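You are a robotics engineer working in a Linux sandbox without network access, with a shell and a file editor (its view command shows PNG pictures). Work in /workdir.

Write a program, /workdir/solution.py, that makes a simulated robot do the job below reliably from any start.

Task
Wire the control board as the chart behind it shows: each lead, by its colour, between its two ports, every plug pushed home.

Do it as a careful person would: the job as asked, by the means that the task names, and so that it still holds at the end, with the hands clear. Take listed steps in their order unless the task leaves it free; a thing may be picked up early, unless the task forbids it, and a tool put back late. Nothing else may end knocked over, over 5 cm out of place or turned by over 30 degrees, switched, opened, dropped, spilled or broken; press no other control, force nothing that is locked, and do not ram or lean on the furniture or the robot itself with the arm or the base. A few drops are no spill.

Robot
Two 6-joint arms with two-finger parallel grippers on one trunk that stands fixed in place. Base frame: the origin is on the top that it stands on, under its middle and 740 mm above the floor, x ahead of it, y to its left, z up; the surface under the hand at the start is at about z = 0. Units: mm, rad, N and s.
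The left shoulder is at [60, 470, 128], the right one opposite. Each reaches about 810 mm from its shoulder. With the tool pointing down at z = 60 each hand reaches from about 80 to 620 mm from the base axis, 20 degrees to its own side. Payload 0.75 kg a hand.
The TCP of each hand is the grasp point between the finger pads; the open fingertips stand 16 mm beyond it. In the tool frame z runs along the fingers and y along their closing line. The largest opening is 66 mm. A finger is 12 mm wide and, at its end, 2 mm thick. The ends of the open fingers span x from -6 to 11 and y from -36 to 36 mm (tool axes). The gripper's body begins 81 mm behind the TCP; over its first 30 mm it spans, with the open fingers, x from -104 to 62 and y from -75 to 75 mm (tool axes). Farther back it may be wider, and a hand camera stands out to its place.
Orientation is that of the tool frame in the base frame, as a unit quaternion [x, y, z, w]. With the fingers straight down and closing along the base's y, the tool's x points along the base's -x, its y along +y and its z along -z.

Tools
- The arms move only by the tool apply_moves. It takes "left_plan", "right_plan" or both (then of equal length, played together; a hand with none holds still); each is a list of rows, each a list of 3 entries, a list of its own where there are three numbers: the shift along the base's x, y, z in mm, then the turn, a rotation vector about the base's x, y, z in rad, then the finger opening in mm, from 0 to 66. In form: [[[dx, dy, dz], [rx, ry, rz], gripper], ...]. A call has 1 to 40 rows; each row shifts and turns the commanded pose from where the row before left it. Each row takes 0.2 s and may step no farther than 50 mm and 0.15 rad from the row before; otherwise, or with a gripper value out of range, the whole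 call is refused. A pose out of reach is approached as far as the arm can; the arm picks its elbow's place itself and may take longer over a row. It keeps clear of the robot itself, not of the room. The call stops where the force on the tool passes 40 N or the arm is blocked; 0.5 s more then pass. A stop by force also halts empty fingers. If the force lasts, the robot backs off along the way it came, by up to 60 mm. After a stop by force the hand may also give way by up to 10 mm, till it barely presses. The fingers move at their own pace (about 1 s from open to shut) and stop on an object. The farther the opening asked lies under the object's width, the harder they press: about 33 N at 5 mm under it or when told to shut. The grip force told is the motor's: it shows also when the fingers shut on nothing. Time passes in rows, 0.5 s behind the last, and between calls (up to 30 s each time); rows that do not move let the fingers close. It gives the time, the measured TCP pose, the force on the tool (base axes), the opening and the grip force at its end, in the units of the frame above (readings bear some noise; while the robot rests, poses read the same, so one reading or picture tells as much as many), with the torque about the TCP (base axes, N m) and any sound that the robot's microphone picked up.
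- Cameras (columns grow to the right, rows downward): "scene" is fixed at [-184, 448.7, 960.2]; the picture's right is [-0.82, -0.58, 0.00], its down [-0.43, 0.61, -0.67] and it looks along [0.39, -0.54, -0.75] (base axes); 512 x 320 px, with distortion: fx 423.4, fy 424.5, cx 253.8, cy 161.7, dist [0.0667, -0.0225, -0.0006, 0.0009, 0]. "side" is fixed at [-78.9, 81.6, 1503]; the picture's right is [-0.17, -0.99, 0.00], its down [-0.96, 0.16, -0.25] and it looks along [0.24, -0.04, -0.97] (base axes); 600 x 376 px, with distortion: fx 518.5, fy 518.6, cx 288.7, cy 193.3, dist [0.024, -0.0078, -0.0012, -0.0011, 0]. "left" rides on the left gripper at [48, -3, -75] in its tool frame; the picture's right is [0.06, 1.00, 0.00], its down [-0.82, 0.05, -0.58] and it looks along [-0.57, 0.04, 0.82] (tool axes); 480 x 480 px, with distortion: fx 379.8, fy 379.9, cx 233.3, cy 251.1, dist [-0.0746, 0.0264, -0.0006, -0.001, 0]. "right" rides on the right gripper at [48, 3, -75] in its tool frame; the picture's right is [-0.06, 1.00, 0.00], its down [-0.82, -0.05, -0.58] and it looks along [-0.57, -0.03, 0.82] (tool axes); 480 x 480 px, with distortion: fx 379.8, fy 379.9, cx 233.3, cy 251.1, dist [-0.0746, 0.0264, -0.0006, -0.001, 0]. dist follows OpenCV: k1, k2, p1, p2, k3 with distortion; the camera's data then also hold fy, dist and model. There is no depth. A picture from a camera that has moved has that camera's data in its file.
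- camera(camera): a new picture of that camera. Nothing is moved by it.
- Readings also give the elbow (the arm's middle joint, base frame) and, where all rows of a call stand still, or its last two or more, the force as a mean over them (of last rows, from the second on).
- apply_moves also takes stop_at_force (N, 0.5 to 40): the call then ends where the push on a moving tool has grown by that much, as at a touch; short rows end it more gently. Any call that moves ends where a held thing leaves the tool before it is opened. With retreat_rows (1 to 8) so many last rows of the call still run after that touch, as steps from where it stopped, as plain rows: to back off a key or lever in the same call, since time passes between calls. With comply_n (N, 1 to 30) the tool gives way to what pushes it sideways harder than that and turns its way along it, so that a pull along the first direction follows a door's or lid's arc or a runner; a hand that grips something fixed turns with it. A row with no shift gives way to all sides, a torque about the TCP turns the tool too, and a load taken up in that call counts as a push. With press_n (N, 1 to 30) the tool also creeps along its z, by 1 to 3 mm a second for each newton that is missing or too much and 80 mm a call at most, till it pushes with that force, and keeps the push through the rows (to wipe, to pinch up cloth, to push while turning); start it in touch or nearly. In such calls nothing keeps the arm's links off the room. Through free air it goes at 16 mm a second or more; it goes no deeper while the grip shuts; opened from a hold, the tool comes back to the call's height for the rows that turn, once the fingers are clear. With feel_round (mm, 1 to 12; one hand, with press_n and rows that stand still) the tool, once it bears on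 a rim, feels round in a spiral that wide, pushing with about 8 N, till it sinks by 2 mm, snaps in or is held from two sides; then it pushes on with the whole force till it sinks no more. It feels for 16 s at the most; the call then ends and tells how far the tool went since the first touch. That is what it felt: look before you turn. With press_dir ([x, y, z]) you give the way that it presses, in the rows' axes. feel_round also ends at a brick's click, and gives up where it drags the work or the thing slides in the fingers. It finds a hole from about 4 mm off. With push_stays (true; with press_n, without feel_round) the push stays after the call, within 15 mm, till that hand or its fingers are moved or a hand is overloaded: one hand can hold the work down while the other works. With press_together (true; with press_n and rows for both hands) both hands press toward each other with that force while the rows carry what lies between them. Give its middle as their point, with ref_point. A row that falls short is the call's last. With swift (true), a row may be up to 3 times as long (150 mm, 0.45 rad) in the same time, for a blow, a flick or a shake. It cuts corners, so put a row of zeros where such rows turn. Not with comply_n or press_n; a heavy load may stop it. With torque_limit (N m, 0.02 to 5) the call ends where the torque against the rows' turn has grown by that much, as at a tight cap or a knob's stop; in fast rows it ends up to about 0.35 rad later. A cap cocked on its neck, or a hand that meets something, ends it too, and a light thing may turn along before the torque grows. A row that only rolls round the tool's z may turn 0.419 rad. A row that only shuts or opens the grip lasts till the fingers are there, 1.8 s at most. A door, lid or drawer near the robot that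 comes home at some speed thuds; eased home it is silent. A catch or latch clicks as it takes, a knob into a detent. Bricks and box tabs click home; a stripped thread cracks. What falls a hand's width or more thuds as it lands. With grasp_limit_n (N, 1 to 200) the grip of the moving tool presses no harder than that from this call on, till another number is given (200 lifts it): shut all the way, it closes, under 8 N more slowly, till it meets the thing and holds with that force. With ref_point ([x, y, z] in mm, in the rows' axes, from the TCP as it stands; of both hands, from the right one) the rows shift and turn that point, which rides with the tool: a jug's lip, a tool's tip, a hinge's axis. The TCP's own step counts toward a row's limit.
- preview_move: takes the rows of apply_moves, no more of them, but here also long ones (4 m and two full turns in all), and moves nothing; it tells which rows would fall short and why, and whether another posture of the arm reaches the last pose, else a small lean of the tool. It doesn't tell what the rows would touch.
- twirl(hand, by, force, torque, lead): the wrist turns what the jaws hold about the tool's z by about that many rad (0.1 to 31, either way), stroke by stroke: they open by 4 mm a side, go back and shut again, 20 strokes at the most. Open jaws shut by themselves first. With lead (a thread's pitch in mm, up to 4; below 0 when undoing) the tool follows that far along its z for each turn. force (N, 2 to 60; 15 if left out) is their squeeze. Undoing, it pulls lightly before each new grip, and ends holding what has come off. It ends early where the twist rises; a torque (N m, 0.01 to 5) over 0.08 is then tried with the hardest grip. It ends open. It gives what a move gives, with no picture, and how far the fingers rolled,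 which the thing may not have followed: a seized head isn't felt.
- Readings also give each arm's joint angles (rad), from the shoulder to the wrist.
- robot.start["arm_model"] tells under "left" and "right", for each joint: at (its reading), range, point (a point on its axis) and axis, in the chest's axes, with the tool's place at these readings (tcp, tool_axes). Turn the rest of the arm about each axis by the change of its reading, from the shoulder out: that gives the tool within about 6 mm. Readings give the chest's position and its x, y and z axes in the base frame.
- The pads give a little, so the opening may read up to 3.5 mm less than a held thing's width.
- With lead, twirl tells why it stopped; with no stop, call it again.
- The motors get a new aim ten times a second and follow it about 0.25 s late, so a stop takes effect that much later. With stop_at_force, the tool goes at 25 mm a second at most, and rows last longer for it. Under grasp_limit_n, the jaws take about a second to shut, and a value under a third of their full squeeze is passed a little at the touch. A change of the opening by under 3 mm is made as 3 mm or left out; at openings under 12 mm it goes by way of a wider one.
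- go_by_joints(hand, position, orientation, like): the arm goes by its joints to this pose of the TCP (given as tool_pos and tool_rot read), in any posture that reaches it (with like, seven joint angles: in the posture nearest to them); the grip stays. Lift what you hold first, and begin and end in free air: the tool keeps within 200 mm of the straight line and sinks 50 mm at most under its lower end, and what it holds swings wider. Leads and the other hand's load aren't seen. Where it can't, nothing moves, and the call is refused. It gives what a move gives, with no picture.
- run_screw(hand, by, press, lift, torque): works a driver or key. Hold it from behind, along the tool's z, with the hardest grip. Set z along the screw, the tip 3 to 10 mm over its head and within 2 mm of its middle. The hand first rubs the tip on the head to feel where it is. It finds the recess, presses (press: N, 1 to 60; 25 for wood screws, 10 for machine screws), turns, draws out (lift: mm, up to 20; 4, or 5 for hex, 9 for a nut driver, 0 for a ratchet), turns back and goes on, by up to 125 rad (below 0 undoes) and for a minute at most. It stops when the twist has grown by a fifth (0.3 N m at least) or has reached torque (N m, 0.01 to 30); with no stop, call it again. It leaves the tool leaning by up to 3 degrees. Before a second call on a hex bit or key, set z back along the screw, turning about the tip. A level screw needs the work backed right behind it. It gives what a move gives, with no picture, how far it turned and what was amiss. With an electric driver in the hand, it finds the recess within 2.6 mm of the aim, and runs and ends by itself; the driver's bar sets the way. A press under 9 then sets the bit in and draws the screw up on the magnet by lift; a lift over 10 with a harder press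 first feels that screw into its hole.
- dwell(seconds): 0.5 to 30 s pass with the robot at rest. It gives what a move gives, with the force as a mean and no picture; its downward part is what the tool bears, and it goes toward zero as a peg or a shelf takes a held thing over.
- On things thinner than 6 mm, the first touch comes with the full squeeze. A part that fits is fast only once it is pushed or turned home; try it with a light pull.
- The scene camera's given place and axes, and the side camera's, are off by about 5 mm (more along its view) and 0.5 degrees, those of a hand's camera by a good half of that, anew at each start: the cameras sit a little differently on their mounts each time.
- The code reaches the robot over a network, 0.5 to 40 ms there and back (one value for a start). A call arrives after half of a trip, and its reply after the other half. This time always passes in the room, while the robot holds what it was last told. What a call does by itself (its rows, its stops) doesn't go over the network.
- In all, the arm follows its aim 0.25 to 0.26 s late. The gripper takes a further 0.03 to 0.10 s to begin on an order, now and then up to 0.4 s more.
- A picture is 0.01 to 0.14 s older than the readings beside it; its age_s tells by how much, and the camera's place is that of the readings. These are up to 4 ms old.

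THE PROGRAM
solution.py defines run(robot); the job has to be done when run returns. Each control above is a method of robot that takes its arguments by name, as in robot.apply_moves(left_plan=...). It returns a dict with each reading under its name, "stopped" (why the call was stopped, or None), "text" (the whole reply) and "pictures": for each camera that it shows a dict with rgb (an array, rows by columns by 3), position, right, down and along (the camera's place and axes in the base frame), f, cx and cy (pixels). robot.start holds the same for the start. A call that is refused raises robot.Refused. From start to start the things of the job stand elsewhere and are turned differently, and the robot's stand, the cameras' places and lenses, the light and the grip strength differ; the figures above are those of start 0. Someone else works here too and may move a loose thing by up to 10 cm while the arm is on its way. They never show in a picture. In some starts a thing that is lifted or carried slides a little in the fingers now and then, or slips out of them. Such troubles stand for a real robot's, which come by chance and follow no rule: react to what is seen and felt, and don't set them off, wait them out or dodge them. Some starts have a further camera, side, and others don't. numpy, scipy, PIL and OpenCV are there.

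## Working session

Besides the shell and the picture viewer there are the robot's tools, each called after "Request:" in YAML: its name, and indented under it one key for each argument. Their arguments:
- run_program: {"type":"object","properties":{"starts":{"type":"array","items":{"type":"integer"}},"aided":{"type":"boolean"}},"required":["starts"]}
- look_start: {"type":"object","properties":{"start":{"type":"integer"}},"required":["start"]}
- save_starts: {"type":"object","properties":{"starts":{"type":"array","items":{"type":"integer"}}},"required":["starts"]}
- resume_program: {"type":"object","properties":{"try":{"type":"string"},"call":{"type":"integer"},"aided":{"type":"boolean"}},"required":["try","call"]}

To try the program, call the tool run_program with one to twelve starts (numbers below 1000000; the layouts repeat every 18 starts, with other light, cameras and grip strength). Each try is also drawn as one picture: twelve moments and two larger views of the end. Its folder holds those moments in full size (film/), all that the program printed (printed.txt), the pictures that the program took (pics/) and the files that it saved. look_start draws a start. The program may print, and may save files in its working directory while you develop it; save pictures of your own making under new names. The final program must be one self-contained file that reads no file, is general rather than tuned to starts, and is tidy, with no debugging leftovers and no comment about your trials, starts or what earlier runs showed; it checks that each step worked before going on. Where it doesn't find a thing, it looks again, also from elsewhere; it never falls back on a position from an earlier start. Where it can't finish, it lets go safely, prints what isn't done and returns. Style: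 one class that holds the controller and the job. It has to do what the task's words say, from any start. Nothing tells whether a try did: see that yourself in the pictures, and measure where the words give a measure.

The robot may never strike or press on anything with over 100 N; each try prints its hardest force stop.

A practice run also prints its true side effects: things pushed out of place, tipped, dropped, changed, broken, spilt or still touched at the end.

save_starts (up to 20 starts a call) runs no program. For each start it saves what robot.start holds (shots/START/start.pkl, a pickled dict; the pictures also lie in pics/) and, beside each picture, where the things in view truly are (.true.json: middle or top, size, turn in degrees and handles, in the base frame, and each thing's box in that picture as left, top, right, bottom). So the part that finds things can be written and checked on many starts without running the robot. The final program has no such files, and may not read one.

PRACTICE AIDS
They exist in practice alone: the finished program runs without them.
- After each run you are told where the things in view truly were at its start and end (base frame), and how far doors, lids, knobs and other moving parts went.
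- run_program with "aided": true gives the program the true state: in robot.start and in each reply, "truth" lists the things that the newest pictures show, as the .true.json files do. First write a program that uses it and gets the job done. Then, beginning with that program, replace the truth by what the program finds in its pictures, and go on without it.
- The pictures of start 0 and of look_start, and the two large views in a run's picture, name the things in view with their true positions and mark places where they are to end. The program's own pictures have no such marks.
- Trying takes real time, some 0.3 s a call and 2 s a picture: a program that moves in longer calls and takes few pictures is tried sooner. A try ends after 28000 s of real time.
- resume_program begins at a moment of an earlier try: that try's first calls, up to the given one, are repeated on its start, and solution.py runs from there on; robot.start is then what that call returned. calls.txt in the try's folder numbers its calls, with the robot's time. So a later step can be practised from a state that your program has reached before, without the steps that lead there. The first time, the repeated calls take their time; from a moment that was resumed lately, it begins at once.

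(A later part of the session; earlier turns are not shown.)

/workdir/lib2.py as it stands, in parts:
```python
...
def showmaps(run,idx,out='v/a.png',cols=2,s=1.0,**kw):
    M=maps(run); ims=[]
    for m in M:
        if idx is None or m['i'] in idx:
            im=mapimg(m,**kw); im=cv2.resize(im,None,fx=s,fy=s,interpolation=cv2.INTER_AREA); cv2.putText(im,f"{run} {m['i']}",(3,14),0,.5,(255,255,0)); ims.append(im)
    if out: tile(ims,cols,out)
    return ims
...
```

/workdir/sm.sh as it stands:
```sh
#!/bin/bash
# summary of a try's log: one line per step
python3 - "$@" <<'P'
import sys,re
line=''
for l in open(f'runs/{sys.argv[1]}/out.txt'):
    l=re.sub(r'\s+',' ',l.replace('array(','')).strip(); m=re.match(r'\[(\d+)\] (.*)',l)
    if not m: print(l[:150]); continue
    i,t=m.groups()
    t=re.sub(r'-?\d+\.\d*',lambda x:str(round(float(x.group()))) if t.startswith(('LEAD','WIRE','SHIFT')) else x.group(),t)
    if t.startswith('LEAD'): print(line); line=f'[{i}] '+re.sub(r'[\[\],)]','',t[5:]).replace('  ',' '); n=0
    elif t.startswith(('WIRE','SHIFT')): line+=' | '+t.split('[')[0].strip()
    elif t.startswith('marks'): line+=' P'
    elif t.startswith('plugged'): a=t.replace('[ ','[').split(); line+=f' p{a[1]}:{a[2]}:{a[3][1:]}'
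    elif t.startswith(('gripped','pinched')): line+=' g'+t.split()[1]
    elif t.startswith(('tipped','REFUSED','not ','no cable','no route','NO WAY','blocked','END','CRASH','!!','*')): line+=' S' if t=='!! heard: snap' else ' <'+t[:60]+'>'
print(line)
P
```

```bash
cd /workdir && cat src/c_ctrl.py src/d_look.py src/x_dev.py
```

```text
# ---------------------------------------------------------------------------- controller and job

class Wiring:
    """Drives the arms, keeps the calibration and the map of the bench, and does the job."""

    SLOT = {"left": slice(4, 16), "right": slice(16, 28)}

    def __init__(self, robot):
        self.robot = robot
        self.reply = robot.start
        chest = pose(np.array(self.reply["chest axes"], float).T, self.reply["chest position"])
        self.arm, self.q, self.aim, self.slack, self.mount, self.grip = {}, {}, {}, {}, {}, {}
        for hand in HANDS:
            model = self.reply["arm_model"][hand]
            real = np.linalg.norm(model["axis"], axis=1) > 0.5
            axes = np.array(model["axis"], float)[real] @ chest[:3, :3].T
            u, _, v = np.linalg.svd(np.array(model["tool_axes"], float).T)
            self.arm[hand] = {"axis": axes / np.linalg.norm(axes, axis=1)[:, None], "real": real,
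                              "point": apply(chest, np.array(model["point"])[real]),
                              "at": np.array(model["at"])[real], "range": np.array(model["range"])[real],
                              "tool": chest @ pose(u @ v, model["tcp"])}
            self.q[hand] = self.joints(hand)
            self.aim[hand] = self.q[hand].copy()
            self.slack[hand] = np.zeros(6)
            self.grip[hand] = OPEN
            self.mount[hand] = inverse(self.read_pose(hand)) @ camera_pose(self.reply["pictures"][hand])
        self.given_mount = dict(self.mount)
        self.resting = {hand: flat(*(self.arm[hand]["point"][0][:2] * [1, 0.85] + [270, 0]), 240, 0) @ downward()
                        for hand in HANDS}
        self.busy = HANDS[0]
        # The board's place, height and yaw; for each arm its joints' errors and its hand's offset.
        self.state = np.zeros(28)
        arm_doubt = np.r_[np.array([0.8, 0.8, 0.8, 2, 2, 3.5]) * DEG, 4, 4, 4, 0.4 * DEG, 0.4 * DEG, 0.4 * DEG]
        self.doubt = np.diag(np.r_[40, 40, 0.4, 8 * DEG, arm_doubt, arm_doubt] ** 2)
        self.drift = {hand: np.eye(4) for hand in HANDS}
        self.located = False
        self.tone = np.zeros((len(MAP_X), len(MAP_Y), 3), np.float32)
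        self.slant = np.full(self.tone.shape[:2], np.inf)
        self.bench = np.zeros(self.tone.shape[:2], bool)
        self.stale = self.bench.copy()
        # Each lead's ports by the chart, the colour that is in a port, and the ports that were pushed home.
        self.chart, self.plugged, self.latched = {}, {}, set()
        # For each lead: its cells of the map, its loose plugs, and the steps that were tried on it.
        self.likes, self.loose, self.tried = {}, {}, {colour: [] for colour in LEADS}
        # How often a plug was heard to snap home, and whether one was heard to pop out and is still to be found.
        self.snaps, self.popped = 0, False

    # ------------------------------------------------------------------------ where the hands are

    def read_pose(self, hand):
        return pose(Rotation.from_quat(self.reply[hand + "_tool_rot"]).as_matrix(), self.reply[hand + "_tool_pos"])

    def joints(self, hand):
        return np.array(self.reply[hand + "_joint angles"], float)[self.arm[hand]["real"]]

    def board(self, state=None):
        return flat(*(self.state if state is None else state)[:4])

    def modelled(self, hand, q, state=None):
        """The pose of the fingers at joint readings q, by the calibration."""
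        errors = (self.state if state is None else state)[self.SLOT[hand]]
        return forward(self.arm[hand], q + errors[:6])[0] @ nudge(errors[6:])

    def hand_pose(self, hand):
        return self.modelled(hand, self.q[hand]) @ self.drift[hand]

    def joints_for(self, hand, target, near):
        """The joint readings at which the fingers are at target, or None."""
        errors = self.state[self.SLOT[hand]]
        q = solve(self.arm[hand], target @ inverse(nudge(errors[6:]) @ self.drift[hand]), near + errors[:6])
        return None if q is None else q - errors[:6]

    # ------------------------------------------------------------------------ moving

    def send(self, hand, aims):
        """Plays commanded joint angles, one row each or more where the step is long."""
        arm, steps, self.busy = self.arm[hand], [self.aim[hand]], hand
        for aim in aims:
            jump = gap(forward(arm, steps[-1])[0], forward(arm, aim)[0])
            count = int(max(np.linalg.norm(jump[:3]) / 45, np.linalg.norm(jump[3:]) / 0.135))
            steps += list(np.linspace(steps[-1], aim, count + 2)[1:])
        for first in range(0, len(steps) - 1, 40):
            poses = [forward(arm, aim)[0] for aim in steps[first:first + 41]]
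            rows = [[step[:3].tolist(), step[3:].tolist(), float(self.grip[hand])] for step in map(gap, poses, poses[1:])]
            self.aim[hand] = steps[first + len(rows)]
            try:
                self.reply = self.robot.apply_moves(**{hand + "_plan": rows})
            except self.robot.Refused:
                self.aim[hand] = steps[first]
                say('REFUSED')  #D
                return False
            self.q = {each: self.joints(each) for each in HANDS}
            self.snaps += "snap" in str(self.reply.get("heard"))
            self.popped |= "pop" in str(self.reply.get("heard"))
            if self.reply["stopped"] or "out of reach" in self.reply["text"]:
                self.aim[hand], self.slack[hand] = self.q[hand].copy(), np.zeros(6)
                return False
        return True

    def stiction(self, hand, q):
        reach = np.linalg.norm(forward(self.arm[hand], q)[0][:2, 3] - self.arm[hand]["point"][0][:2])
        return STICTION + STICTION_BY_REACH * reach / 1000

    def follow(self, hand, path, rest=0):
        """Leads the joints through the readings in path, aiming ahead by what friction takes."""
        start = previous = self.q[hand]
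        aim, slack, aims = self.aim[hand], self.slack[hand], []
        for q in path:
            step, band = q - previous, self.stiction(hand, q)
            leaning = np.where(np.abs(step) > 0.03 * DEG, np.sign(step) * band, np.clip(slack, -band, band))
            aim, slack, previous = aim + step + leaning - slack, leaning, q
            aims.append(aim)
        if not self.send(hand, aims + aims[-1:] * rest):
            return False
        moved = (self.q[hand] - start) * np.sign(slack) > 0.15 * DEG
        self.slack[hand] = np.where(moved, slack, np.clip(slack + previous - self.q[hand], -band, band))
        return True

    def strain(self, hand, q):
        """Above 0 where a posture comes too near the trunk, the shoulder, a wall beside the bench or a joint's end."""
        arm, side = self.arm[hand], 1 if hand == "left" else -1
        links = chain(arm, q)
        elbow, tool = apply(links[2], arm["point"][2]), links[-1] @ arm["tool"]
        room = max(side * arm["point"][0][1] + 20, side * self.state[1] + BOARD_END + SIDE_ROOM if self.located else 0)
        out = tool[:2, 3] - arm["point"][0][:2]
        camera_outside = (1 + tool[:2, 0] @ out / np.linalg.norm(out)) / 2
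        nearest = np.interp(tool[2, 3], *SHOULDER_ROOM) - 45 * camera_outside ** 2
        return max((max(side * elbow[1], side * tool[1, 3]) - room) / 300, (nearest - np.linalg.norm(out)) / 300,
                   q[0] - 1.29, -0.9 - q[0], 0.55 - q[2], q[2] - 2.95, 0.45 - q[4], q[4] - 2.12, abs(q[5]) - 2.95)

    def route(self, hand, targets, start, q, pace=28.0, leeway=0.02):
        """Joint readings along straight lines from start through the targets, or None."""
        path, allowed = [], max(self.strain(hand, q) + 0.02, leeway)
        for target in targets:
            miss = gap(start, target)
            count = max(1, int(np.ceil(max(np.linalg.norm(miss[:3]) / pace, np.linalg.norm(miss[3:]) / 0.1))))
            for share in np.arange(1, count + 1) / count:
                between = pose(pose(miss[3:] * share)[:3, :3] @ start[:3, :3], start[:3, 3] + miss[:3] * share)
                q = self.joints_for(hand, between, q)
                if q is None or self.strain(hand, q) > allowed:
                    return None
                path.append(q)
            start = target
        return path

    def go(self, hand, *targets, pace=28.0, rest=0, leeway=0.11):
        path = self.route(hand, targets, self.hand_pose(hand), self.q[hand], pace, leeway)
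        say('   no route') if path is None else 0  #D
        return path is not None and self.follow(hand, path, rest)

    def rise(self, hand, height):
        """Lifts the hand straight up to a height, unless it is there."""
        start = self.hand_pose(hand)
        return start[2, 3] > height - 5 or self.go(hand, raised(start, height - start[2, 3]), leeway=0.4)

    def set_grip(self, hand, opening):
        self.grip[hand] = opening
        self.send(hand, [self.aim[hand]])
        return self.reply[hand + "_gripper_width"]

    def holds(self, hand):
        return self.grip[hand] == 0 and self.reply[hand + "_gripper_width"] > 1.5

    # ------------------------------------------------------------------------ looking

    def snap(self, hand):
        view = dict(self.robot.camera(camera=hand)["pictures"][hand], hand=hand)
        smooth = cv2.GaussianBlur(view["rgb"].astype(np.float32), (0, 0), 0.7)
        view.update(root=np.sqrt(smooth), log=np.log(smooth + 12), tone=np.log(smooth + 4), q=self.q[hand].copy(),
                    opening=self.reply[hand + "_gripper_width"], eye=self.hand_pose(hand) @ self.mount[hand],
                    hidden=[3 * port for port in self.plugged])
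        view["free"] = free_of_fingers(view, self.mount[hand], view["opening"])
        pixels, shown, slant = overhead(view, MAP_X[::5], MAP_Y[::5], 0.0)
        shown &= self.bench[::5, ::5]
        wood = sample(view["tone"], pixels)[shown][np.argsort(slant[shown])[:600]]
        view["tone"] -= np.median(wood, 0) if len(wood) > 50 else np.log(np.float32(WOOD))
        return view

    def register(self, view, coarse=False, least=4):
        """Finds the board in a picture, and by it the hand's true pose; the calibration learns from that."""
        hand, q = view["hand"], view["q"]
        # The board's pose in the hand's frame, about a pivot at the fingers, and its doubt.
        expected = inverse(self.modelled(hand, q)) @ self.board()
        pivot = inverse(expected) @ pose(expected[:3, :3], (0, 0, 20))

        def seen_from(state):
            return inverse(self.modelled(hand, q, state)) @ self.board(state) @ pivot

        base = seen_from(self.state)
        slope = np.zeros((6, len(self.state)))
        for k in np.r_[0:4, self.SLOT[hand]]:
            slope[:, k] = offset(inverse(base) @ seen_from(self.state + 1e-4 * np.eye(len(self.state))[k])) / 1e-4
        prior = slope @ self.doubt @ slope.T + spread(0.6, 0.8, 0.5, 0.25, 0.2, 0.25)
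        T = inverse(self.mount[hand]) @ base

        def measure(T, each):
            T = T @ inverse(pivot)
            rows = find_edges(view, T, BOARD_EDGES, each, 1.5 + each / 3) if each >= 2 else find_marks(view, T, each)
            if len(rows):
                rows[:, :3] = apply(inverse(pivot), rows[:, :3])
            return rows

        z = np.zeros(6)
        if coarse:
            score, found = match_board(view, T @ inverse(pivot), 30)
            if score < 0.45:
                return 0
            z = fit(view, T, prior, measure, (14, 9, 6, 4), offset(inverse(T) @ found @ pivot))[0]
        z, left, residual = fit(view, T, prior, measure, (0.8, 0.4, 0.3), z)
        good = int(np.sum(np.abs(residual) < 2.5))
        if good < least or good < 0.7 * len(residual):
            return 0
        gain = self.doubt @ slope.T @ np.linalg.inv(prior)
        self.state = self.state + gain @ z
        self.doubt = self.doubt - gain @ (prior - left) @ gain.T
        true = self.board() @ pivot @ inverse(base @ nudge(z))
        self.drift[hand] = inverse(self.modelled(hand, q)) @ true
        view["eye"] = true @ self.mount[hand]
        return good

    # ------------------------------------------------------------------------ travelling

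    def reaches(self, hand, target):
        """Joint readings for a pose, if the arm can take it without strain."""
        shoulder, side = self.arm[hand]["point"][0], 1 if hand == "left" else -1
        wrist = apply(target, (0, 0, -200))
        waist = np.arctan2(wrist[1] - shoulder[1], wrist[0] - shoulder[0])
        if np.hypot(*wrist[:2]) < 170 or np.hypot(*apply(target, (-104, 0, -95))[:2]) < 75:
            return None
        q = self.joints_for(hand, target, np.array([-side * waist, 0.2, 1.5, 0.0, 1.3,
                                                    -side * wrap(waist - heading(target) + np.pi)]))
        return q if q is not None and self.strain(hand, q) < 0 else None

    def swing(self, hand, target):
        """Joint readings evenly between the arm's posture and that for target, if the hand stays up on the way."""
        start, end = self.q[hand], self.reaches(hand, target)
        if end is None:
            return None
        path = list(np.linspace(start, end, 2 + int(np.max(np.abs(end - start) / [0.04, 0.04, 0.05, 0.08, 0.06, 0.08])))[1:])
        floor = min(self.hand_pose(hand)[2, 3], target[2, 3], 90) - 3
        return path if all(self.modelled(hand, q)[2, 3] > floor for q in path) else None

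    def travel(self, hand, target, height=110.0, rest=1):
        """Goes to a pose by way of a safe height, after the other hand has made room."""
        other = HANDS[hand == "left"]
        if target is not self.resting[hand] and not self.park(other):
            return False
        start = self.hand_pose(hand)
        rise, above = (raised(end, max(height - end[2, 3], 0)) for end in (start, target))
        middle = flat(*(self.arm[hand]["point"][0][:2] * [1, 0.55] + [270, 0]), max(height, 160), 0) @ downward()
        for stations in ([rise, above], [rise, pose(middle[:3, :3], (rise[:3, 3] + above[:3, 3]) / 2), above],
                         [rise, middle, above], [raised(start, 30), middle, raised(target, 30)]):
            path = self.route(hand, stations + [target], start, self.q[hand])
            if path is not None:
                return self.follow(hand, path, rest)
        for station in (self.resting[hand], above):
            path = self.swing(hand, station) if self.rise(hand, 90) else None
            if path is None or not self.follow(hand, path):
                return False
        return self.go(hand, target, rest=rest)

    def park(self, hand):
        def parked():
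            return np.linalg.norm(gap(self.hand_pose(hand), self.resting[hand])[:3]) < 60

        if not parked():
            self.travel(hand, self.resting[hand], rest=0)
        return parked()

    # ------------------------------------------------------------------------ finding the board

    def viewpoint(self, hand, point, distance, yaw, lean, row=110):
        """The hand's pose from which a point shows in the middle of the given row of its picture."""
        sight = np.array([0, (row - 250) / 380, 1])
        ahead = apply(self.mount[hand], distance * sight / np.linalg.norm(sight))
        return flat(*point, yaw) @ downward(lean) @ pose(shift=-ahead)

    def nearer_hand(self, point):
        return min(HANDS, key=lambda hand: np.linalg.norm(self.arm[hand]["point"][0][:2] - point[:2]))

    def learn_mount(self, hand, views):
        mount = find_mount(views, self.given_mount[hand])
        if mount is not None:
            self.mount[hand] = mount
            for view in views:
                view["free"] = free_of_fingers(view, mount, view["opening"])
                view["eye"] = self.modelled(hand, view["q"]) @ mount
        return mount is not None

    def find_board(self):
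        """Looks from one place after the other till the board's ports and labels are made out."""
        for x, y in ((330, -150), (330, 150), (230, -200), (230, 200), (430, -300), (430, 300)):
            hand, views = self.nearer_hand(np.array([x, y])), []
            for aside, yaw in ((-40, 12), (40, -12), (0, 0)):
                if self.travel(hand, flat(x + aside / 2, y + aside, 230, yaw * DEG) @ downward(), rest=2):
                    views.append(self.snap(hand))
            if len(views) < 3 or not self.learn_mount(hand, views):
                continue
            for view in views[::-1]:
                for place in spot_board(view):
                    self.state[:4] = place
                    if self.register(view, coarse=True, least=12):
                        self.located = True
                        return hand
        return None

    def calibrate(self, hand):
        """Learns an arm's errors from pictures of the board taken in different postures."""
        side = 1 if hand == "left" else -1
        shoulder = apply(inverse(self.board()), self.arm[hand]["point"][0])[1]
        middle = side * np.clip(side * shoulder - 280, 60, 250)
        good = 0
        for stage in (((0, 270, 0, -5), (40, 230, 25, 10), (-40, 230, -25, 5)),
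                      ((30, 170, -30, 15), (-30, 170, 30, 0), (0, 135, 0, 12), (0, 260, -15 * side, 25))):
            views = []
            for aside, distance, yaw, lean in stage:
                point = apply(self.board(), (0, middle + side * aside, PORT_Z))
                target = self.viewpoint(hand, point, distance, self.state[3] + yaw * DEG, lean * DEG, 230)
                if self.reaches(hand, target) is not None and self.travel(hand, target, rest=2):
                    views.append(self.snap(hand))
            if not good and (not views or not self.learn_mount(hand, views)):
                return False
            good += sum(bool(self.register(view, coarse=True, least=8)) for view in views)
            if not good:
                return False
        return good >= 3

    def face(self, point):
        """Takes a picture of a point behind the board, with whichever hand gets there."""
        first = self.nearer_hand(point)
        for (yaw, lean), hand in itertools.product(((15, 40), (30, 35), (42, 30)), (first, HANDS[first == "left"])):
            target = self.viewpoint(hand, point, 380, self.state[3] + yaw * (-DEG if hand == "left" else DEG), lean * DEG, 150)
            if self.reaches(hand, target) is not None and self.travel(hand, target, rest=2):
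                return self.snap(hand)
        return None

    def read_chart(self):
        """Looks at the chart from one place after the other, till it has shown two fitting ports for each lead."""
        sheet, lines = self.board() @ pose((0, CHART_LEAN, 0), (CHART_FOOT, 0, 0)), {}
        for aside in np.array([120, -120, 0, 200, -200, -60, 60]) * (1 if self.busy == "left" else -1):
            view = self.face(apply(sheet, (0, aside, 225)))
            lines.update(read_lines(view, sheet) if view else {})
            say('chart', aside, lines); note(stage='chart')  #D
            chart = {colour: [port for port in sorted(lines) if lines[port] == colour and PORTS[port][1] == kind]
                     for colour, (kind, _) in LEADS.items()}
            if all(len(ports) == 2 for ports in chart.values()):
                self.chart = chart
                return True
        return False

    # ------------------------------------------------------------------------ the map of the bench

    def chart_bench(self, view, steepest=0.95):
        """Enters a picture into the map wherever it is newer, or looks down more steeply."""
        pixels, shown, slant = overhead(view, MAP_X, MAP_Y, 6.0)
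        tone = sample(view["tone"], pixels)
        coarse = np.uint8(np.clip(tone[::4, ::4] * (shown & self.bench)[::4, ::4, None] * 80 + 128.5, 0, 255))
        tone -= (cv2.resize(cv2.medianBlur(coarse, 15), shown.shape[::-1]) - np.float32(128)) / 80
        better = shown & (slant < steepest) & (slant < self.slant)
        self.tone[better], self.slant[better] = tone[better], slant[better]

    def forget(self):
        """Lets new pictures replace what the map holds."""
        self.slant[np.isfinite(self.slant)] = 9.0

    def overlook(self, point, distance=330.0):
        """Takes a picture of the bench round a point, with whichever hand gets there."""
        first = self.nearer_hand(point)
        for lean, row in ((-18, 150), (-8, 150), (0, 190), (10, 220)):
            for hand in (first, HANDS[first == "left"]):
                for yaw in np.array([0, 45, 90, 135, -45, -90, 170]) * (-DEG if hand == "left" else DEG):
                    target = self.viewpoint(hand, (*point[:2], 0), distance, yaw, lean * DEG, row)
                    if self.reaches(hand, target) is not None:
                        self.grip[hand] = OPEN
                        if self.travel(hand, target, rest=2):
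                            view = self.snap(hand)
                            self.chart_bench(view)
                            return view
        return None

    def survey(self, wanted):
        """Takes new pictures till they cover the wanted cells of the map, and those that are stale."""
        self.forget()
        self.tone[self.stale] = 0
        cells, wanted = CELLS[::5, ::5], ((wanted | self.stale) & self.bench)[::5, ::5]
        self.stale[:] = False
        point = self.hand_pose(self.busy)[:3, 3]
        for _ in range(16):
            unseen = cv2.GaussianBlur((wanted & (self.slant[::5, ::5] > 1)).astype(np.float32), (0, 0), 10)
            if unseen.max() < 0.1:
                break
            worth = unseen * wanted / (1 + np.linalg.norm(cells - point, axis=-1) / 2000)
            point = cells[np.unravel_index(worth.argmax(), worth.shape)]
            self.overlook(point)
            wanted = wanted & (np.linalg.norm(cells - point, axis=-1) > 45)

    def lay_out_bench(self):
        """Marks the cells of the map that lie before the board and clear of the robot."""
        self.bench = (apply(inverse(self.board()), CELLS)[..., 0] < -LIP - 2) & (CELLS[..., 0] > 20) & ~around((0, 0), 60)
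        for hand in HANDS:
            self.bench &= ~around(self.arm[hand]["point"][0], 105)

    def strip(self, depth, reach):
        """The cells up to so far before the board, and so far to either side of its middle."""
        x, y, _ = np.moveaxis(apply(inverse(self.board()), CELLS), -1, 0)
        return (x > -depth) & (np.abs(y) < reach)


import pickle as _pickle, time as _time
np.set_printoptions(suppress=True, linewidth=220, precision=1)
_out = open('out.txt', 'w', buffering=1)
class Tap:
    """development only: records every call"""
    def __init__(self, robot):
        self._r = robot; self.start = robot.start; self.Refused = robot.Refused; self.log = [('start', {}, self.slim(robot.start))]; self.truth = robot.start.get('truth'); Tap.me = self
    def slim(self, r):
        r = dict(r); r['pictures'] = {c: dict(p, rgb=cv2.imencode('.png', p['rgb'])[1]) for c, p in r.get('pictures', {}).items()}; return r
    def __getattr__(self, name):
        def call(**kw):
            r = getattr(self._r, name)(**kw); self.log.append((name, kw, self.slim(r)))
            if r.get('truth'): self.truth = r['truth']
            if r.get('t', 0) > 2000: raise TimeoutError('too long')
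            t = [l for l in r['text'].split('\n') if not l.startswith(('left_', 'right_', 'chest', 't:', 'left joints allow', 'right joints allow', 'stops so far', 'hardest', 'taken', 'picture'))]
            t = ' '.join(t)
            for a, b in (('the commanded pose is now the measured one', ''), ('(the readings are from after the stop)', ''), ('tool went since the first touch', 'went'), ('it sank and bears again, or is held from two sides', 'sank'), ('hand out of reach, approached as far as the arm can', 'OOR'), ('the force on the tool passed its limit', 'FORCE'), ('stopped in row', 'row')): t = t.replace(a, b)
            if t and name != 'camera': say('      !!', t[:160])
            return r
        return call
    def save(self): _pickle.dump(self.log, open('log.pkl', 'wb'))
def say(*a): print(f'[{len(Tap.me.log)-1}]', *a, file=_out)
def degs(z): return np.r_[z[:3], np.degrees(z[3:])]
def note(**kw): Tap.me.log[-1][2].setdefault('note', {}).update(kw)
def tplug(name, near):
    c = [t for t in Tap.me.truth or [] if t['name'] == name + ' plug']
    if not c: return np.eye(4), 0
    t = min(c, key=lambda t: np.hypot(*(np.array(t['centre'][:2]) - near[:2])))
    return flat(*t['centre'], (t['yaw'] + 90) * DEG) @ pose(shift=(t['size'][2] / 2 - SHAPES[LEADS[name][0]]['nose'][0], 0, 0)), t['tilt']
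_snap = Wiring.snap
def _snap2(self, h):
    v = _snap(self, h); note(eye=v['eye'], mount=self.mount[h], board=self.board(), state=self.state.copy(), aim=self.aim[h].copy()); return v
Wiring.snap = _snap2
MAPS = []
def dump(w):
    MAPS.append(dict(i=len(Tap.me.log) - 1, tone=np.int8(np.clip(w.tone * 40, -127, 127)), seen=np.isfinite(w.slant), state=w.state.copy(), plugged=dict(w.plugged), tried={k: list(v) for k, v in w.tried.items()}))
def run(robot):
    import gzip, traceback
    tap = Tap(robot)
    try:
        w = Wiring(tap); w.run(); say('END t', w.reply['t'], 'snaps', w.snaps, sorted(w.plugged))
        w.forget(); w.survey(w.strip(130, 280)); dump(w)
        for h in HANDS: w.park(h)
    except Exception as e:
        say('CRASH', repr(e), ' '.join(f'{f.name}:{f.lineno}' for f in traceback.extract_tb(e.__traceback__))); print('crash', repr(e)[:100])
    tap.save()
    with gzip.open('maps.pkl.gz', 'wb', 1) as f: _pickle.dump(MAPS, f)
```

```bash
cd /workdir && cat lib2.py t_plan2.py sm2.sh lg.sh; ./sm2.sh 025_start50 170
```

```text
import pickle,cv2,numpy as np,sys
from lib import tile,zoom
np.set_printoptions(suppress=True,linewidth=220,precision=2)
G={'say':lambda *a:None,'note':lambda **k:None,'dump':lambda w:None}
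exec(''.join(open('/workdir/src/'+f).read() for f in ('a_geom.py','b_plug.py','c_ctrl.py','d_look.py','e_hand.py','f_plan.py','g_job.py')),G); globals().update(G)
def find_wood(rgb):
    """The logarithm of the bench's colour in a picture."""
    colours = np.log(rgb[::4, ::4].reshape(-1, 3) + 4.0)
    red, blue = colours[:, 0] - colours[:, 1], colours[:, 2] - colours[:, 1]
    wooden = (np.abs(red - 0.22) < 0.2) & (np.abs(blue + 0.46) < 0.22) & (colours[:, 1] > 4.0)
    return np.median(colours[wooden], 0) if wooden.sum() > 100 else np.log(WOOD)


def degs(z): return np.r_[z[:3], np.degrees(z[3:])]
def load(run):
    L=pickle.load(open(f'/workdir/runs/{run}/log.pkl','rb')); return L
def dec(p): return dict(p,rgb=cv2.imdecode(p['rgb'],1))
def viewat(L,i):
    name,kw,r=L[i]; h=kw['camera']; v=dec(r['pictures'][h]); v['hand']=h
    j=i
    while h+'_gripper_width' not in L[j][2]: j-=1
    v['rd']=L[j][2]; v['opening']=v['rd'][h+'_gripper_width']; v['truth']=r.get('truth')
    g=cv2.GaussianBlur(v['rgb'].astype(np.float32),(0,0),.7); v['root']=np.sqrt(g); v['log']=np.log(g+12); v['tone']=(np.log(g+4)-find_wood(v['rgb'])).astype(np.float32)
    return v
def mount0(st,h): return inverse(pose(Rotation.from_quat(st[h+'_tool_rot']).as_matrix(),st[h+'_tool_pos']))@camera_pose(st['pictures'][h])
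def overlay(v,T,col,s=4,found=None,half=90):
    o=outline(v,T,LEADS[col][0],2.0); c=np.clip(o[:,3:5].mean(0).astype(int),half,480-half); x0,y0=c-half
    im=zoom(v['rgb'],s,(x0,y0,x0+2*half,y0+2*half))
    for p in o[:,3:5]: cv2.circle(im,tuple(np.int32((p-[x0,y0]+.5)*s)),1,(0,255,255),-1)
    if found is not None:
        for p in found[:,3:5]: cv2.circle(im,tuple(np.int32((p-[x0,y0]+.5)*s)),2,(255,0,255),1)
    return im
def mapimg(m,x0=-340,x1=60,y0=-470,y1=430):
    B=flat(*m['state'][:4]); xs=np.arange(x1,x0,-1.); ys=np.arange(y1,y0,-1.)
    P=apply(B,np.stack([*np.meshgrid(xs,ys,indexing='ij'),np.zeros((len(xs),len(ys)))],-1))
    px=np.stack([P[...,1]-MAP_Y[0],P[...,0]-MAP_X[0]],-1)
    im=np.clip(np.exp(m['tone'].astype(np.float32))*np.array(WOOD),0,255); im[~np.isfinite(m['slant'])]=0
    return sample(im,px).astype(np.uint8)
def noted(L,i):
    v=viewat(L,i); n=L[i][2].get('note',{}); v.update(n); v['free']=free_of_fingers(v,n['mount'],v['opening']); return v
def show(run,idx,out='v/a.png',cols=4,s=2,half=110,rois=True):
    L=load(run); ims=[]
    for i in idx:
        v=noted(L,i)
        if 'plug' in v and rois: im=overlay(v,v['plug'],v['col'],s,find_outline(v,v['plug'],v['col'],2),half)
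        else: im=cv2.resize(v['rgb'],(2*half*s,)*2,interpolation=cv2.INTER_AREA)
        cv2.putText(im,f"{i} {v.get('stage','')}",(3,14),0,.5,(255,255,0)); ims.append(im)
    tile(ims,cols,out)
import gzip
def maps(run):
    M=pickle.load(gzip.open(f'/workdir/runs/{run}/maps.pkl.gz'))
    for m in M: m['tone']=m['tone'].astype(np.float32)/40; m['slant']=np.where(m['seen'],.5,np.inf)
    return M
def showmaps(run,idx,out='v/a.png',cols=2,s=1.0,**kw):
    M=maps(run); ims=[]
    for m in M:
        if idx is None or m['i'] in idx:
            im=mapimg(m,**kw); im=cv2.resize(im,None,fx=s,fy=s,interpolation=cv2.INTER_AREA); cv2.putText(im,f"{run} {m['i']}",(3,14),0,.5,(255,255,0)); ims.append(im)
    if out: tile(ims,cols,out)
    return ims
def wiring_at(run,i):
    st=load(run)[0][2]; st=dict(st,pictures={c:dec(p) for c,p in st['pictures'].items()})
    class R: start=st
    w=Wiring(R); m=[m for m in maps(run) if m['i']==i][0]
    w.state=m['state']; w.located=True; w.lay_out_bench(); w.tone=m['tone']; w.slant=m['slant']; w.plugged=dict(m['plugged']); w.tried=m.get('tried',w.tried)
    w.chart={"red": (0, 1), "blue": (2, 4), "white": (3, 5), "orange": (6, 8), "yellow": (7, 9), "green": (10, 11)}; w.take_stock(); return w
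def ov(run,idx,s=2,half=100,plain=False):
    L=load(run); ims=[]
    for i in idx:
        while L[i][0]!='camera': i-=1
        v=noted(L,i)
        if 'plug' in v and not plain: im=overlay(v,v['plug'],v['col'],s,find_outline(v,v['plug'],v['col'],2),half)
        else: im=cv2.resize(v['rgb'],(2*half*s,)*2,interpolation=cv2.INTER_AREA)
        cv2.putText(im,f"{run[4:]} {i} {v.get('stage','')}",(3,14),0,.5,(255,255,0)); ims.append(im)
    return ims
from t_plan import *
def px(w,p):
    b=apply(inverse(w.board()),np.asarray(p)); return (int(430-b[1]),int(60-b[0]))
def arrow(w,im,T,c,th=1): cv2.arrowedLine(im,px(w,apply(T,(-BODY,0,0))),px(w,T[:3,3]),c,th,tipLength=.3)
def draw(w,im,col):
    room=w.room(col); loops=w.loops(); t=time.time()
    for T in w.loose[col]:
        arrow(w,im,T,(0,0,0))
    cost,a=w.cheapest(w.wirings(col,room,loops),w.can_wire)
    if cost>DETOUR+30:
        c2,b=w.cheapest(w.shifts(col,room,loops),w.can_shift)
        if c2+DETOUR<cost:
            _,hand,hold,size,g,st,goal=b
            cv2.polylines(im,[np.int32([px(w,T[:3,3]) for T in st])],False,(255,0,0),2); arrow(w,im,goal,(255,0,0),2)
            return f'{col}:SHIFT {hand[0]} {size[0]} c{c2:.0f}/{cost:.0f} {time.time()-t:.1f}s'
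    if a:
        _,hand,plug,slew,port,st,tail=a
        cv2.polylines(im,[np.int32([px(w,T[:3,3]) for T in st])],False,(255,0,255) if hand=='left' else (0,255,255),1); arrow(w,im,tail,(255,255,255))
        return f'{col}:{hand[0]}{port} c{cost:.0f} s{slew/DEG:.0f}'
    return f'{col}:NOWAY({len(w.loose[col])})'
if __name__=='__main__':
    ims=[]
    for a in sys.argv[1:]:
        if ':' in a:
            run,i=a.split(':'); w=wiring_at(run,int(i)); m=dict(state=w.state,tone=w.tone,slant=w.slant)
            col=[l.split()[2] for l in open(f'runs/{run}/out.txt') if l.startswith(f'[{i}] LEAD')]; order=col
        else:
            f,w,m=make(int(a)); w.tone=m['tone'].astype(np.float32); w.slant=m['slant'].astype(float); w.take_stock()
            order=sorted(w.chart,key=w.urgency); print(a,[(c,round(w.urgency(c)),len(w.loose[c])) for c in order])
        im=mapimg(m).copy(); t=time.time()
        print('  ',a,[draw(w,im,c) for c in order],round(time.time()-t,1)); cv2.putText(im,a,(5,20),0,.6,(255,255,255),2); ims.append(im if len(sys.argv)<8 else cv2.resize(im,None,fx=.6,fy=.6,interpolation=cv2.INTER_AREA))
    tile(ims,2 if len(ims)<7 else 3,'v/a.png')
#!/bin/bash
./sm.sh $1 | sed -e 's/\( p[0-9]*:[0-9.]*:[-0-9.]*\)\{8,\}/ CHECK/' | cut -c1-${2:-200}
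#!/bin/bash
awk -F'[][]' -v a=$2 -v b=$3 '$2>=a && $2<=b' runs/$1/out.txt | sed -e 's/array(//g' -e 's/  */ /g' | cut -c1-${4:-100}

[66] orange -23 -374 -91 -29 -82 89 t 132 | WIRE 96 right 8 0 g11.3 P S p8:0.53:1.1
[104] orange -48 45 35 t 189 | WIRE 150 right 6 0 <not takeable False>
[111] orange -51 43 35 t 209 | SHIFT 62 right 5 inf g2.4
[132] orange -157 41 83 t 260 | WIRE 59 right 6 0 g11.3 P S p6:1.0:0.6
[168] white -59 336 83 -87 40 -103 t 307 | WIRE 68 left 5 0 g14.9 P S p5:0.85:0.2
[200] white -108 223 71 t 353 <NO WAY>
[205] white -109 221 71 t 366 <NO WAY>
[210] white -108 224 71 t 379 <NO WAY>
[212] white -108 222 71 t 384 <NO WAY>
[217] green -124 -354 -91 -127 -62 89 t 396 | WIRE 105 right 11 0 g14.9 P S p11:0.46:0.3
[250] green -140 -84 90 t 440 | WIRE 53 right 10 0 g14.8 P S p10:0.89:0.3
[283] red -131 348 90 -110 55 -84 t 483 | WIRE 74 left 0 0 g11.4 P S p0:0.98:0.
[315] red -107 63 -84 t 525 <NO WAY>
[317] red -108 63 -84 t 528 <NO WAY>
[319] red -108 62 -84 t 531 <NO WAY>
[321] red -108 63 -84 t 534 <NO WAY>
[326] yellow -242 -333 -102 -205 -48 78 t 545 | WIRE 65 right 7 0 g14.9 P S p7:1.0:0.4
[357] yellow -230 -215 -132 t 588 | SHIFT 46 right 16 inf g14.9
[375] yellow -179 -222 -96 t 624 | WIRE 52 right 9 0 g14.9 P S p9:1.0:-0.1
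[413] blue -261 -23 -96 -250 266 84 t 680 | WIRE 63 left 2 0 g14.9 P S p2:1.0:0.3
[447] blue -240 42 -138 t 723 | WIRE 74 left 4 0 g14.9 P S p4:1.0:0.1
[482] red -106 66 -84 t 771 <NO WAY>
[494] red -110 66 -90 t 795 <NO WAY>
[496] red -108 62 -84 t 799 <NO WAY>
[530] red -109 60 -84 t 881 <NO WAY>
[533] white -95 220 66 t 890 <NO WAY>
[535] white -96 220 66 t 892 <NO WAY>
[537] white -96 220 66 t 895 <NO WAY>
[539] white -97 220 66 t 898 <NO WAY>
[541] red -107 62 -84 t 901 <NO WAY>
[543] red -108 67 -84 t 904 <NO WAY>
[555] red -110 61 -90 t 927 <NO WAY>
[567] red -111 61 -90 t 952 <NO WAY>
[569] white -95 221 66 t 956 <NO WAY>
[571] white -97 220 66 t 958 <NO WAY>
[573] white -97 220 66 t 961 <NO WAY>
[575] white -95 222 66 t 964 <NO WAY> CHECK
[609] red -106 63 -84 t 1011 <NO WAY>
[611] red -107 62 -84 t 1014 <NO WAY>
[623] red -106 64 -84 t 1038 <NO WAY>
[625] red -106 63 -84 t 1041 <NO WAY>
[627] white -96 221 66 t 1044 <NO WAY>
[629] white -97 220 66 t 1047 <NO WAY>
[631] white -96 220 66 t 1050 <NO WAY>
[633] white -95 221 66 t 1053 <NO WAY>
[635] red -110 63 -90 t 1056 <NO WAY>
[637] red -107 67 -84 t 1059 <NO WAY>
[639] red -106 62 -84 t 1062 <NO WAY>
[641] red -106 62 -84 t 1064 <NO WAY>
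[643] white -97 221 66 t 1068 <NO WAY>
[645] white -94 222 66 t 1071 <NO WAY>
[647] white -95 222 66 t 1074 <NO WAY>
[649] white -94 222 66 t 1076 <NO WAY>
[651] red -106 63 -84 t 1080 <NO WAY>
[663] red -107 65 -84 t 1104 <NO WAY>
[665] red -108 66 -84 t 1108 <NO WAY>
[667] red -106 63 -84 t 1111 <NO WAY>
[669] white -95 221 66 t 1114 <NO WAY>
[671] white -94 222 66 t 1117 <NO WAY>
[673] white -97 219 66 t 1120 <NO WAY>
[675] white -96 220 66 t 1123 <NO WAY> CHECK
[709] red -107 64 -84 t 1172 <NO WAY>
[711] red -107 63 -84 t 1175 <NO WAY>
[713] red -108 63 -84 t 1178 <NO WAY>
[715] red -108 68 -84 t 1180 <NO WAY>
[717] white -95 222 66 t 1184 <NO WAY>
[719] white -96 221 66 t 1187 <NO WAY>
[721] white -98 218 66 t 1190 <NO WAY>
[723] white -95 222 66 t 1192 <NO WAY>
[725] red -108 61 -84 t 1196 <NO WAY>
[727] red -108 67 -84 t 1199 <NO WAY>
[729] red -108 63 -84 t 1201 <NO WAY>
[731] red -112 68 -90 t 1204 <NO WAY>
[733] white -97 221 66 t 1208 <NO WAY>
[735] white -95 221 66 t 1211 <NO WAY>
[737] white -97 220 66 t 1213 <NO WAY>
[739] white -95 222 66 t 1216 <NO WAY>
[780] red -110 66 -90 t 1326 <NO WAY>
[783] red -107 64 -84 t 1334 <NO WAY>
[785] red -107 63 -84 t 1337 <NO WAY>
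[787] red -108 63 -84 t 1340 <NO WAY>
[789] white -97 221 66 t 1343 <NO WAY>
[791] white -97 220 66 t 1346 <NO WAY>
[793] white -94 222 66 t 1349 <NO WAY>
[795] white -95 222 66 t 1352 <NO WAY> CHECK <END t 1395.0 snaps 10 [0, 2, 4, 5, 6, 7, 8, 9, 10, 11]>
```

```bash
cd /workdir && python -c "
from lib2 import *
showmaps('025_start50',[168,200,283,315,482,795],x0=-330,x1=40,y0=-100,y1=430,cols=3,s=1.0)"
```

```text
(no output)
```

View /workdir/v/a.png

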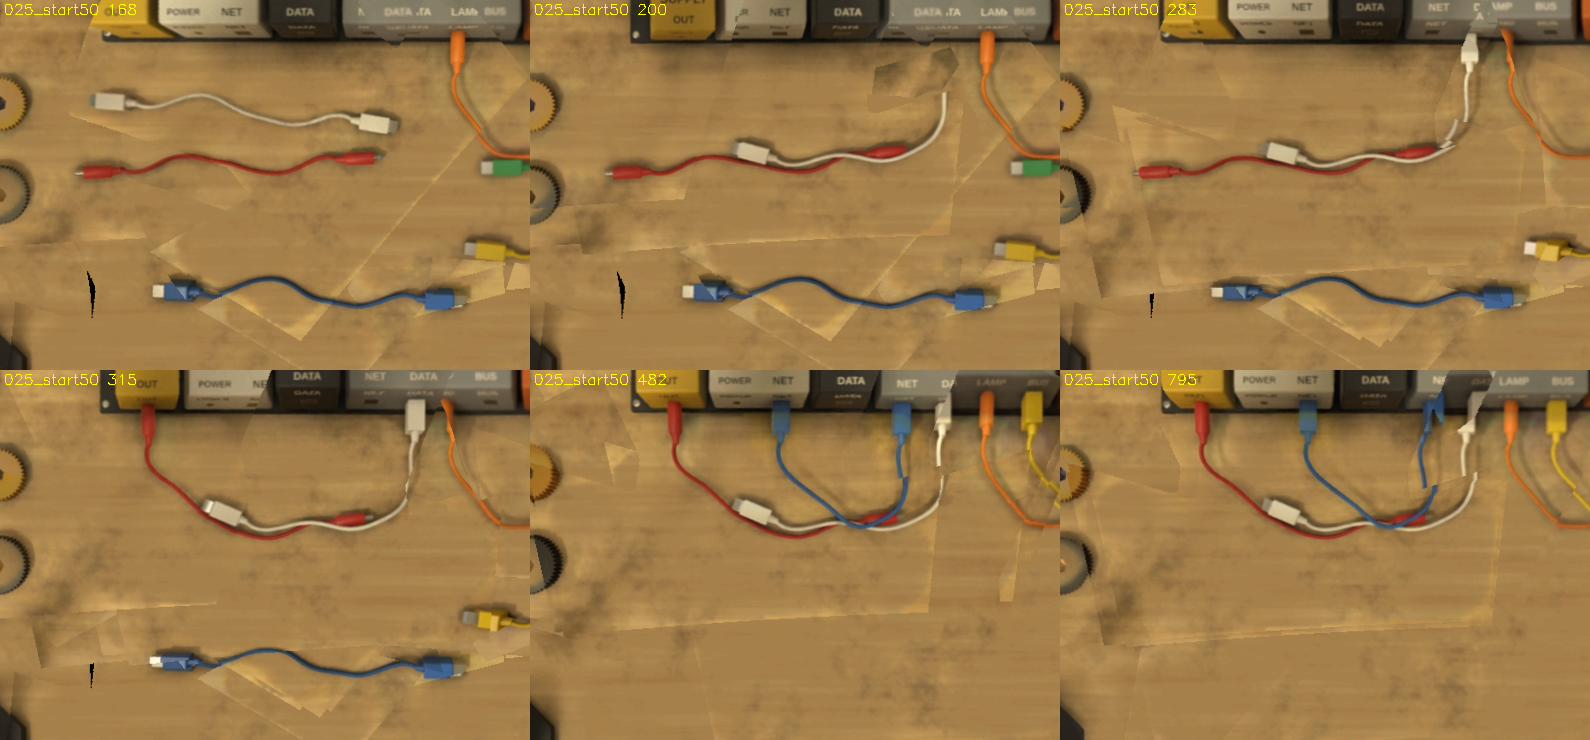

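```bash
cd /workdir && python -c "
from lib2 import *
showmaps('025_start45',[178,198,217,250,270,273,294,298,348],x0=-340,x1=30,y0=-480,y1=40,cols=3,s=1.0)"; ./lg.sh 025_start45 178 297 150 | grep -v 'crept\|push'
```

```text
[178] LEAD green [[ -16.4, -362.6, -71.4]), [-122.7, -93.2, 102.6])] t 329.1
[178] WIRE 110 right 10 0 [-122.7 -93.2 -39.6 -385.8]
[180] lying 1.0 [-1.5 1.2 -2.8] [-1.3 1.9]
[182] lying 1.0 [-0.9 1.4 -0.2] [ 1.4 -0.9]
[187] lying 1.0 [0. 0.3 0.6] [0.3 1. ]
[188] gripped 15.0
[190] held 0.95 [ -1. -0.1 -2.6 0.5 -12.2 -0.2]
[198] LEAD green [[ -17.4, -361.6, -71.4]), [-126. , -90.3, 108.6])] t 361.9
[198] WIRE 145 right 11 12 [ -17.4 -361.6 -200. -286.6 -136.8 -93.3]
[200] lying 1.0 [-1.7 1.2 3. ] [-1.1 0.8]
[202] lying 1.0 [-1.1 1.6 2.4] [0.7 0.6]
[205] lying 1.0 [-0.1 0.3 0.9] [0.2 0.2]
[206] gripped 15.0
[208] held 1.03 [ 0.3 -0.2 0.1 0.2 -0.8 -0.7]
[211] held 1.0 [ 0.2 0. -0.5 0.3 -26.5 -0.1]
[217] LEAD green [[ -18.9, -364.2, -59.5]), [-158.3, -113.5, 114.5])] t 397.3
[217] WIRE 107 right 10 0 [-158.3 -113.5 -37.5 -384.2]
[219] lying 1.0 [-0.9 1.4 -0. ] [-1.2 -0.5]
[221] lying 1.0 [-1. 1.1 -0.3] [ 0.8 -0.7]
[224] lying 1.0 [-0.1 0.6 -0.2] [0.8 0.3]
[225] gripped 15.0
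[227] held 1.03 [ 0.3 -0. 0.1 -0. -0.9 0.1]
[230] held 1.06 [ 0. 0.1 -0.2 -0. -0. 0.5]
[233] marks 5
[241] !! heard: snap
[246] plugged 10 0.85 [ 0.5 0.2 -0. -0.1 1.1 -1. ]
[250] LEAD green [[ -8.3, -389. , -29.6])] t 443.1
[250] SHIFT 214 right 5.0 inf [-103.2 -319.1 -142.7 -212.8 -287.2 -289.4] -157.13554142081648
[258] pinched 2.9
[270] LEAD green [[-193. , -332.7, -101.6])] t 482.8
[270] SHIFT 163 right 5.0 inf [-177.2 -234. -166.3 -215.6 -296.6 -251.2] -170.68971139056598
[273] LEAD green [[-199.3, -335.6, -107.6])] t 496.4
[273] SHIFT 205 right 5.0 inf [-160. -225. -135.9 -188.3 -298.4 -214.7] 176.76564432979842
[282] pinched 2.2
[294] LEAD green [[-201.2, -274.8, -107.6])] t 549.2
[294] NO WAY
[294] ORDER {'red': 130, 'orange': 78, 'blue': 216, 'yellow': 199, 'green': 0}
```

View /workdir/v/a.png

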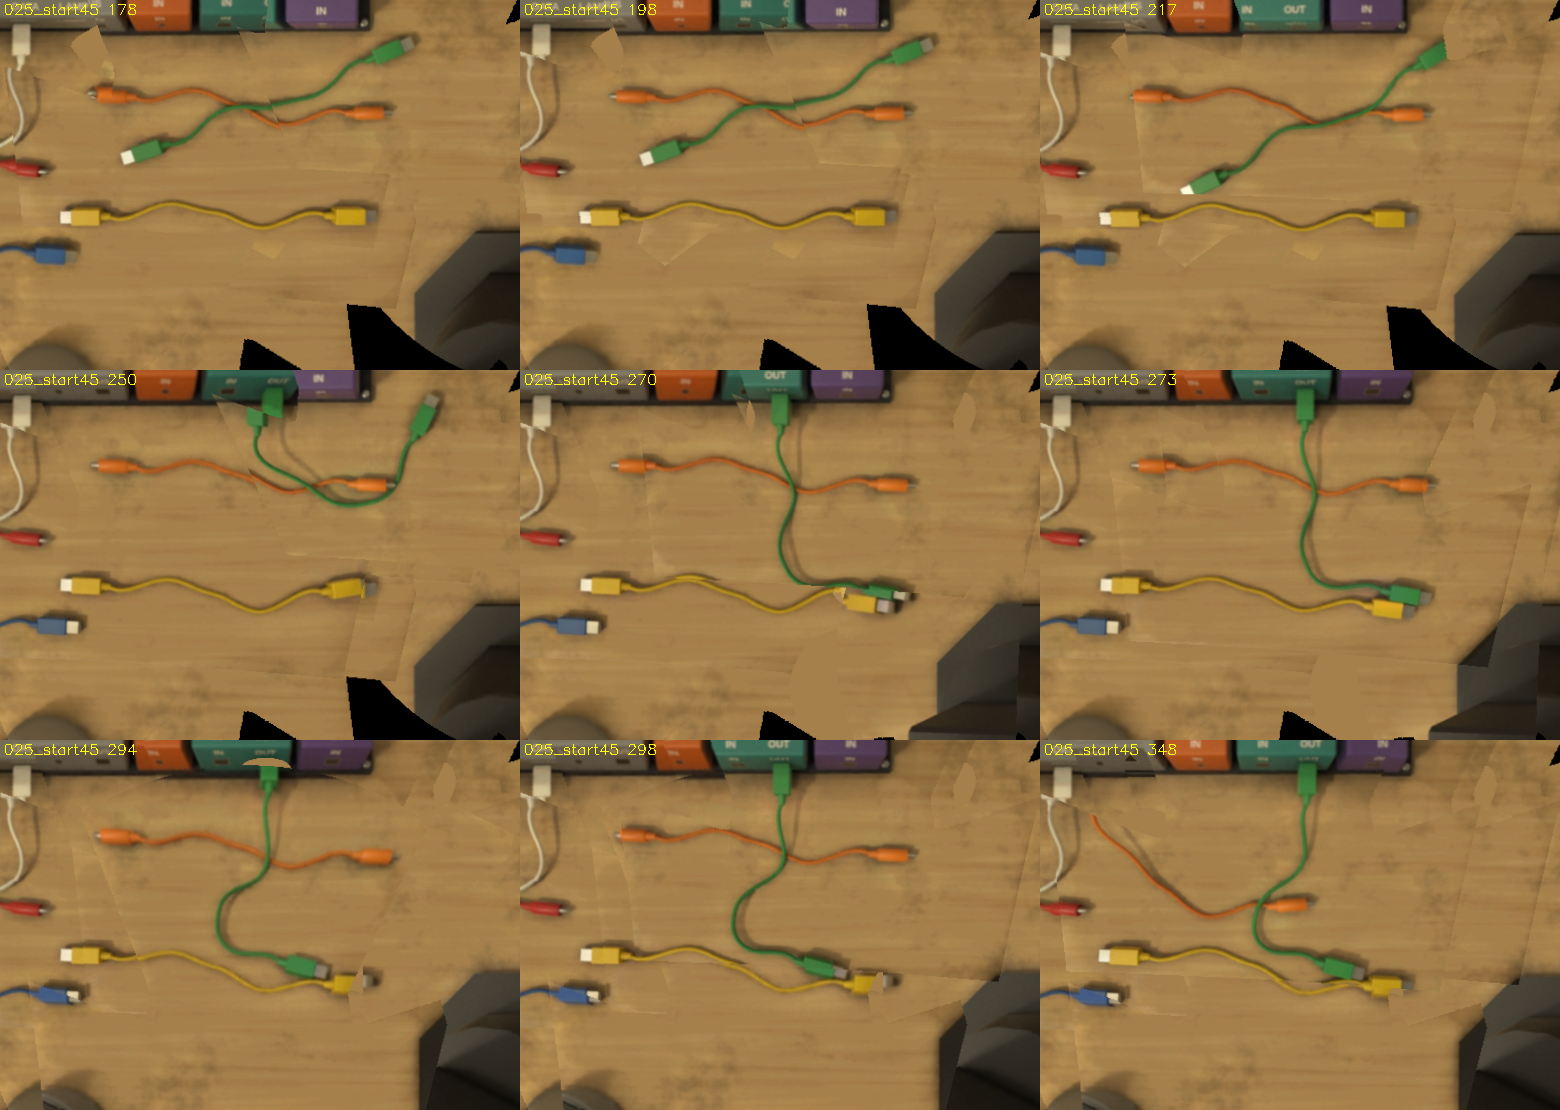

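```bash
cd /workdir && python -c "
from lib2 import *
showmaps('025_start45',[627,651,663,679,695,750,782,802,820,938,1037,1079],x0=-330,x1=30,y0=-360,y1=60,cols=4,s=0.95)"; ./lg.sh 025_start45 627 830 150 | grep  'SHIFT\|WIRE\|!!'
```

```text
[627] SHIFT 342 right 5.0 inf [ -86.3 -142.3 -113.9 -174. -296.1 -191.6] 169.02791442702275
[631] SHIFT 413 right 5.0 inf [ -85.8 -154. -111. -189. -289.4 -282.6] -159.36038393512106
[651] SHIFT 226 right 5.0 inf [-103.3 -177.3 -131.6 -218.9 -290.5 -167. ] 160.3352932294669
[659] SHIFT 449 right 5.0 inf [-108.2 -165.4 -137.9 -193. -282.9 -145.7] 152.5141876108111
[663] SHIFT 668 right 16.0 inf [-109.3 -53.5 -223.6 -132.5 -264.4 -111.8] 139.04579748086346
[679] SHIFT 454 right 5.0 inf [-180.8 -151.7 -197.5 -159.3 -252.2 -95.9] 131.98680638285478
[734] SHIFT 460 right 5.0 inf [-191.6 -159.5 -183.3 -137.5 -226.1 -70.8] 119.09753829139815
[750] SHIFT 462 right 5.0 inf [-188.2 -141.8 -174.7 -127.8 -207.8 -58.1] 111.03585065414332
[766] SHIFT 468 right 5.0 inf [-181.8 -128.7 -155.3 -111.5 -173.4 -42.1] 96.93475836995545
[784] SHIFT 474 right 5.0 inf [-167.5 -104.9 -133.6 -99.5 -136.6 -34.3] 82.56719324805253
[802] SHIFT 404 right 5.0 inf [ -71.6 -150. -120. -219.8 -294.6 -262.8] -166.34267058029755
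[816] !! row 7 (right hand): FORCE at 40 N ; 
[820] SHIFT 208 right 5.0 inf [-114.6 -200. -155. -223. -279.3 -308.3] -149.72891907338726
[826] SHIFT 240 right 5.0 inf [-121. -193.1 -151.7 -198.4 -298.5 -228.3] -178.29376011143222
[830] SHIFT 247 right 5.0 inf [-136.8 -198.1 -137.9 -193. -296.4 -193.6] 169.77429723493486
```

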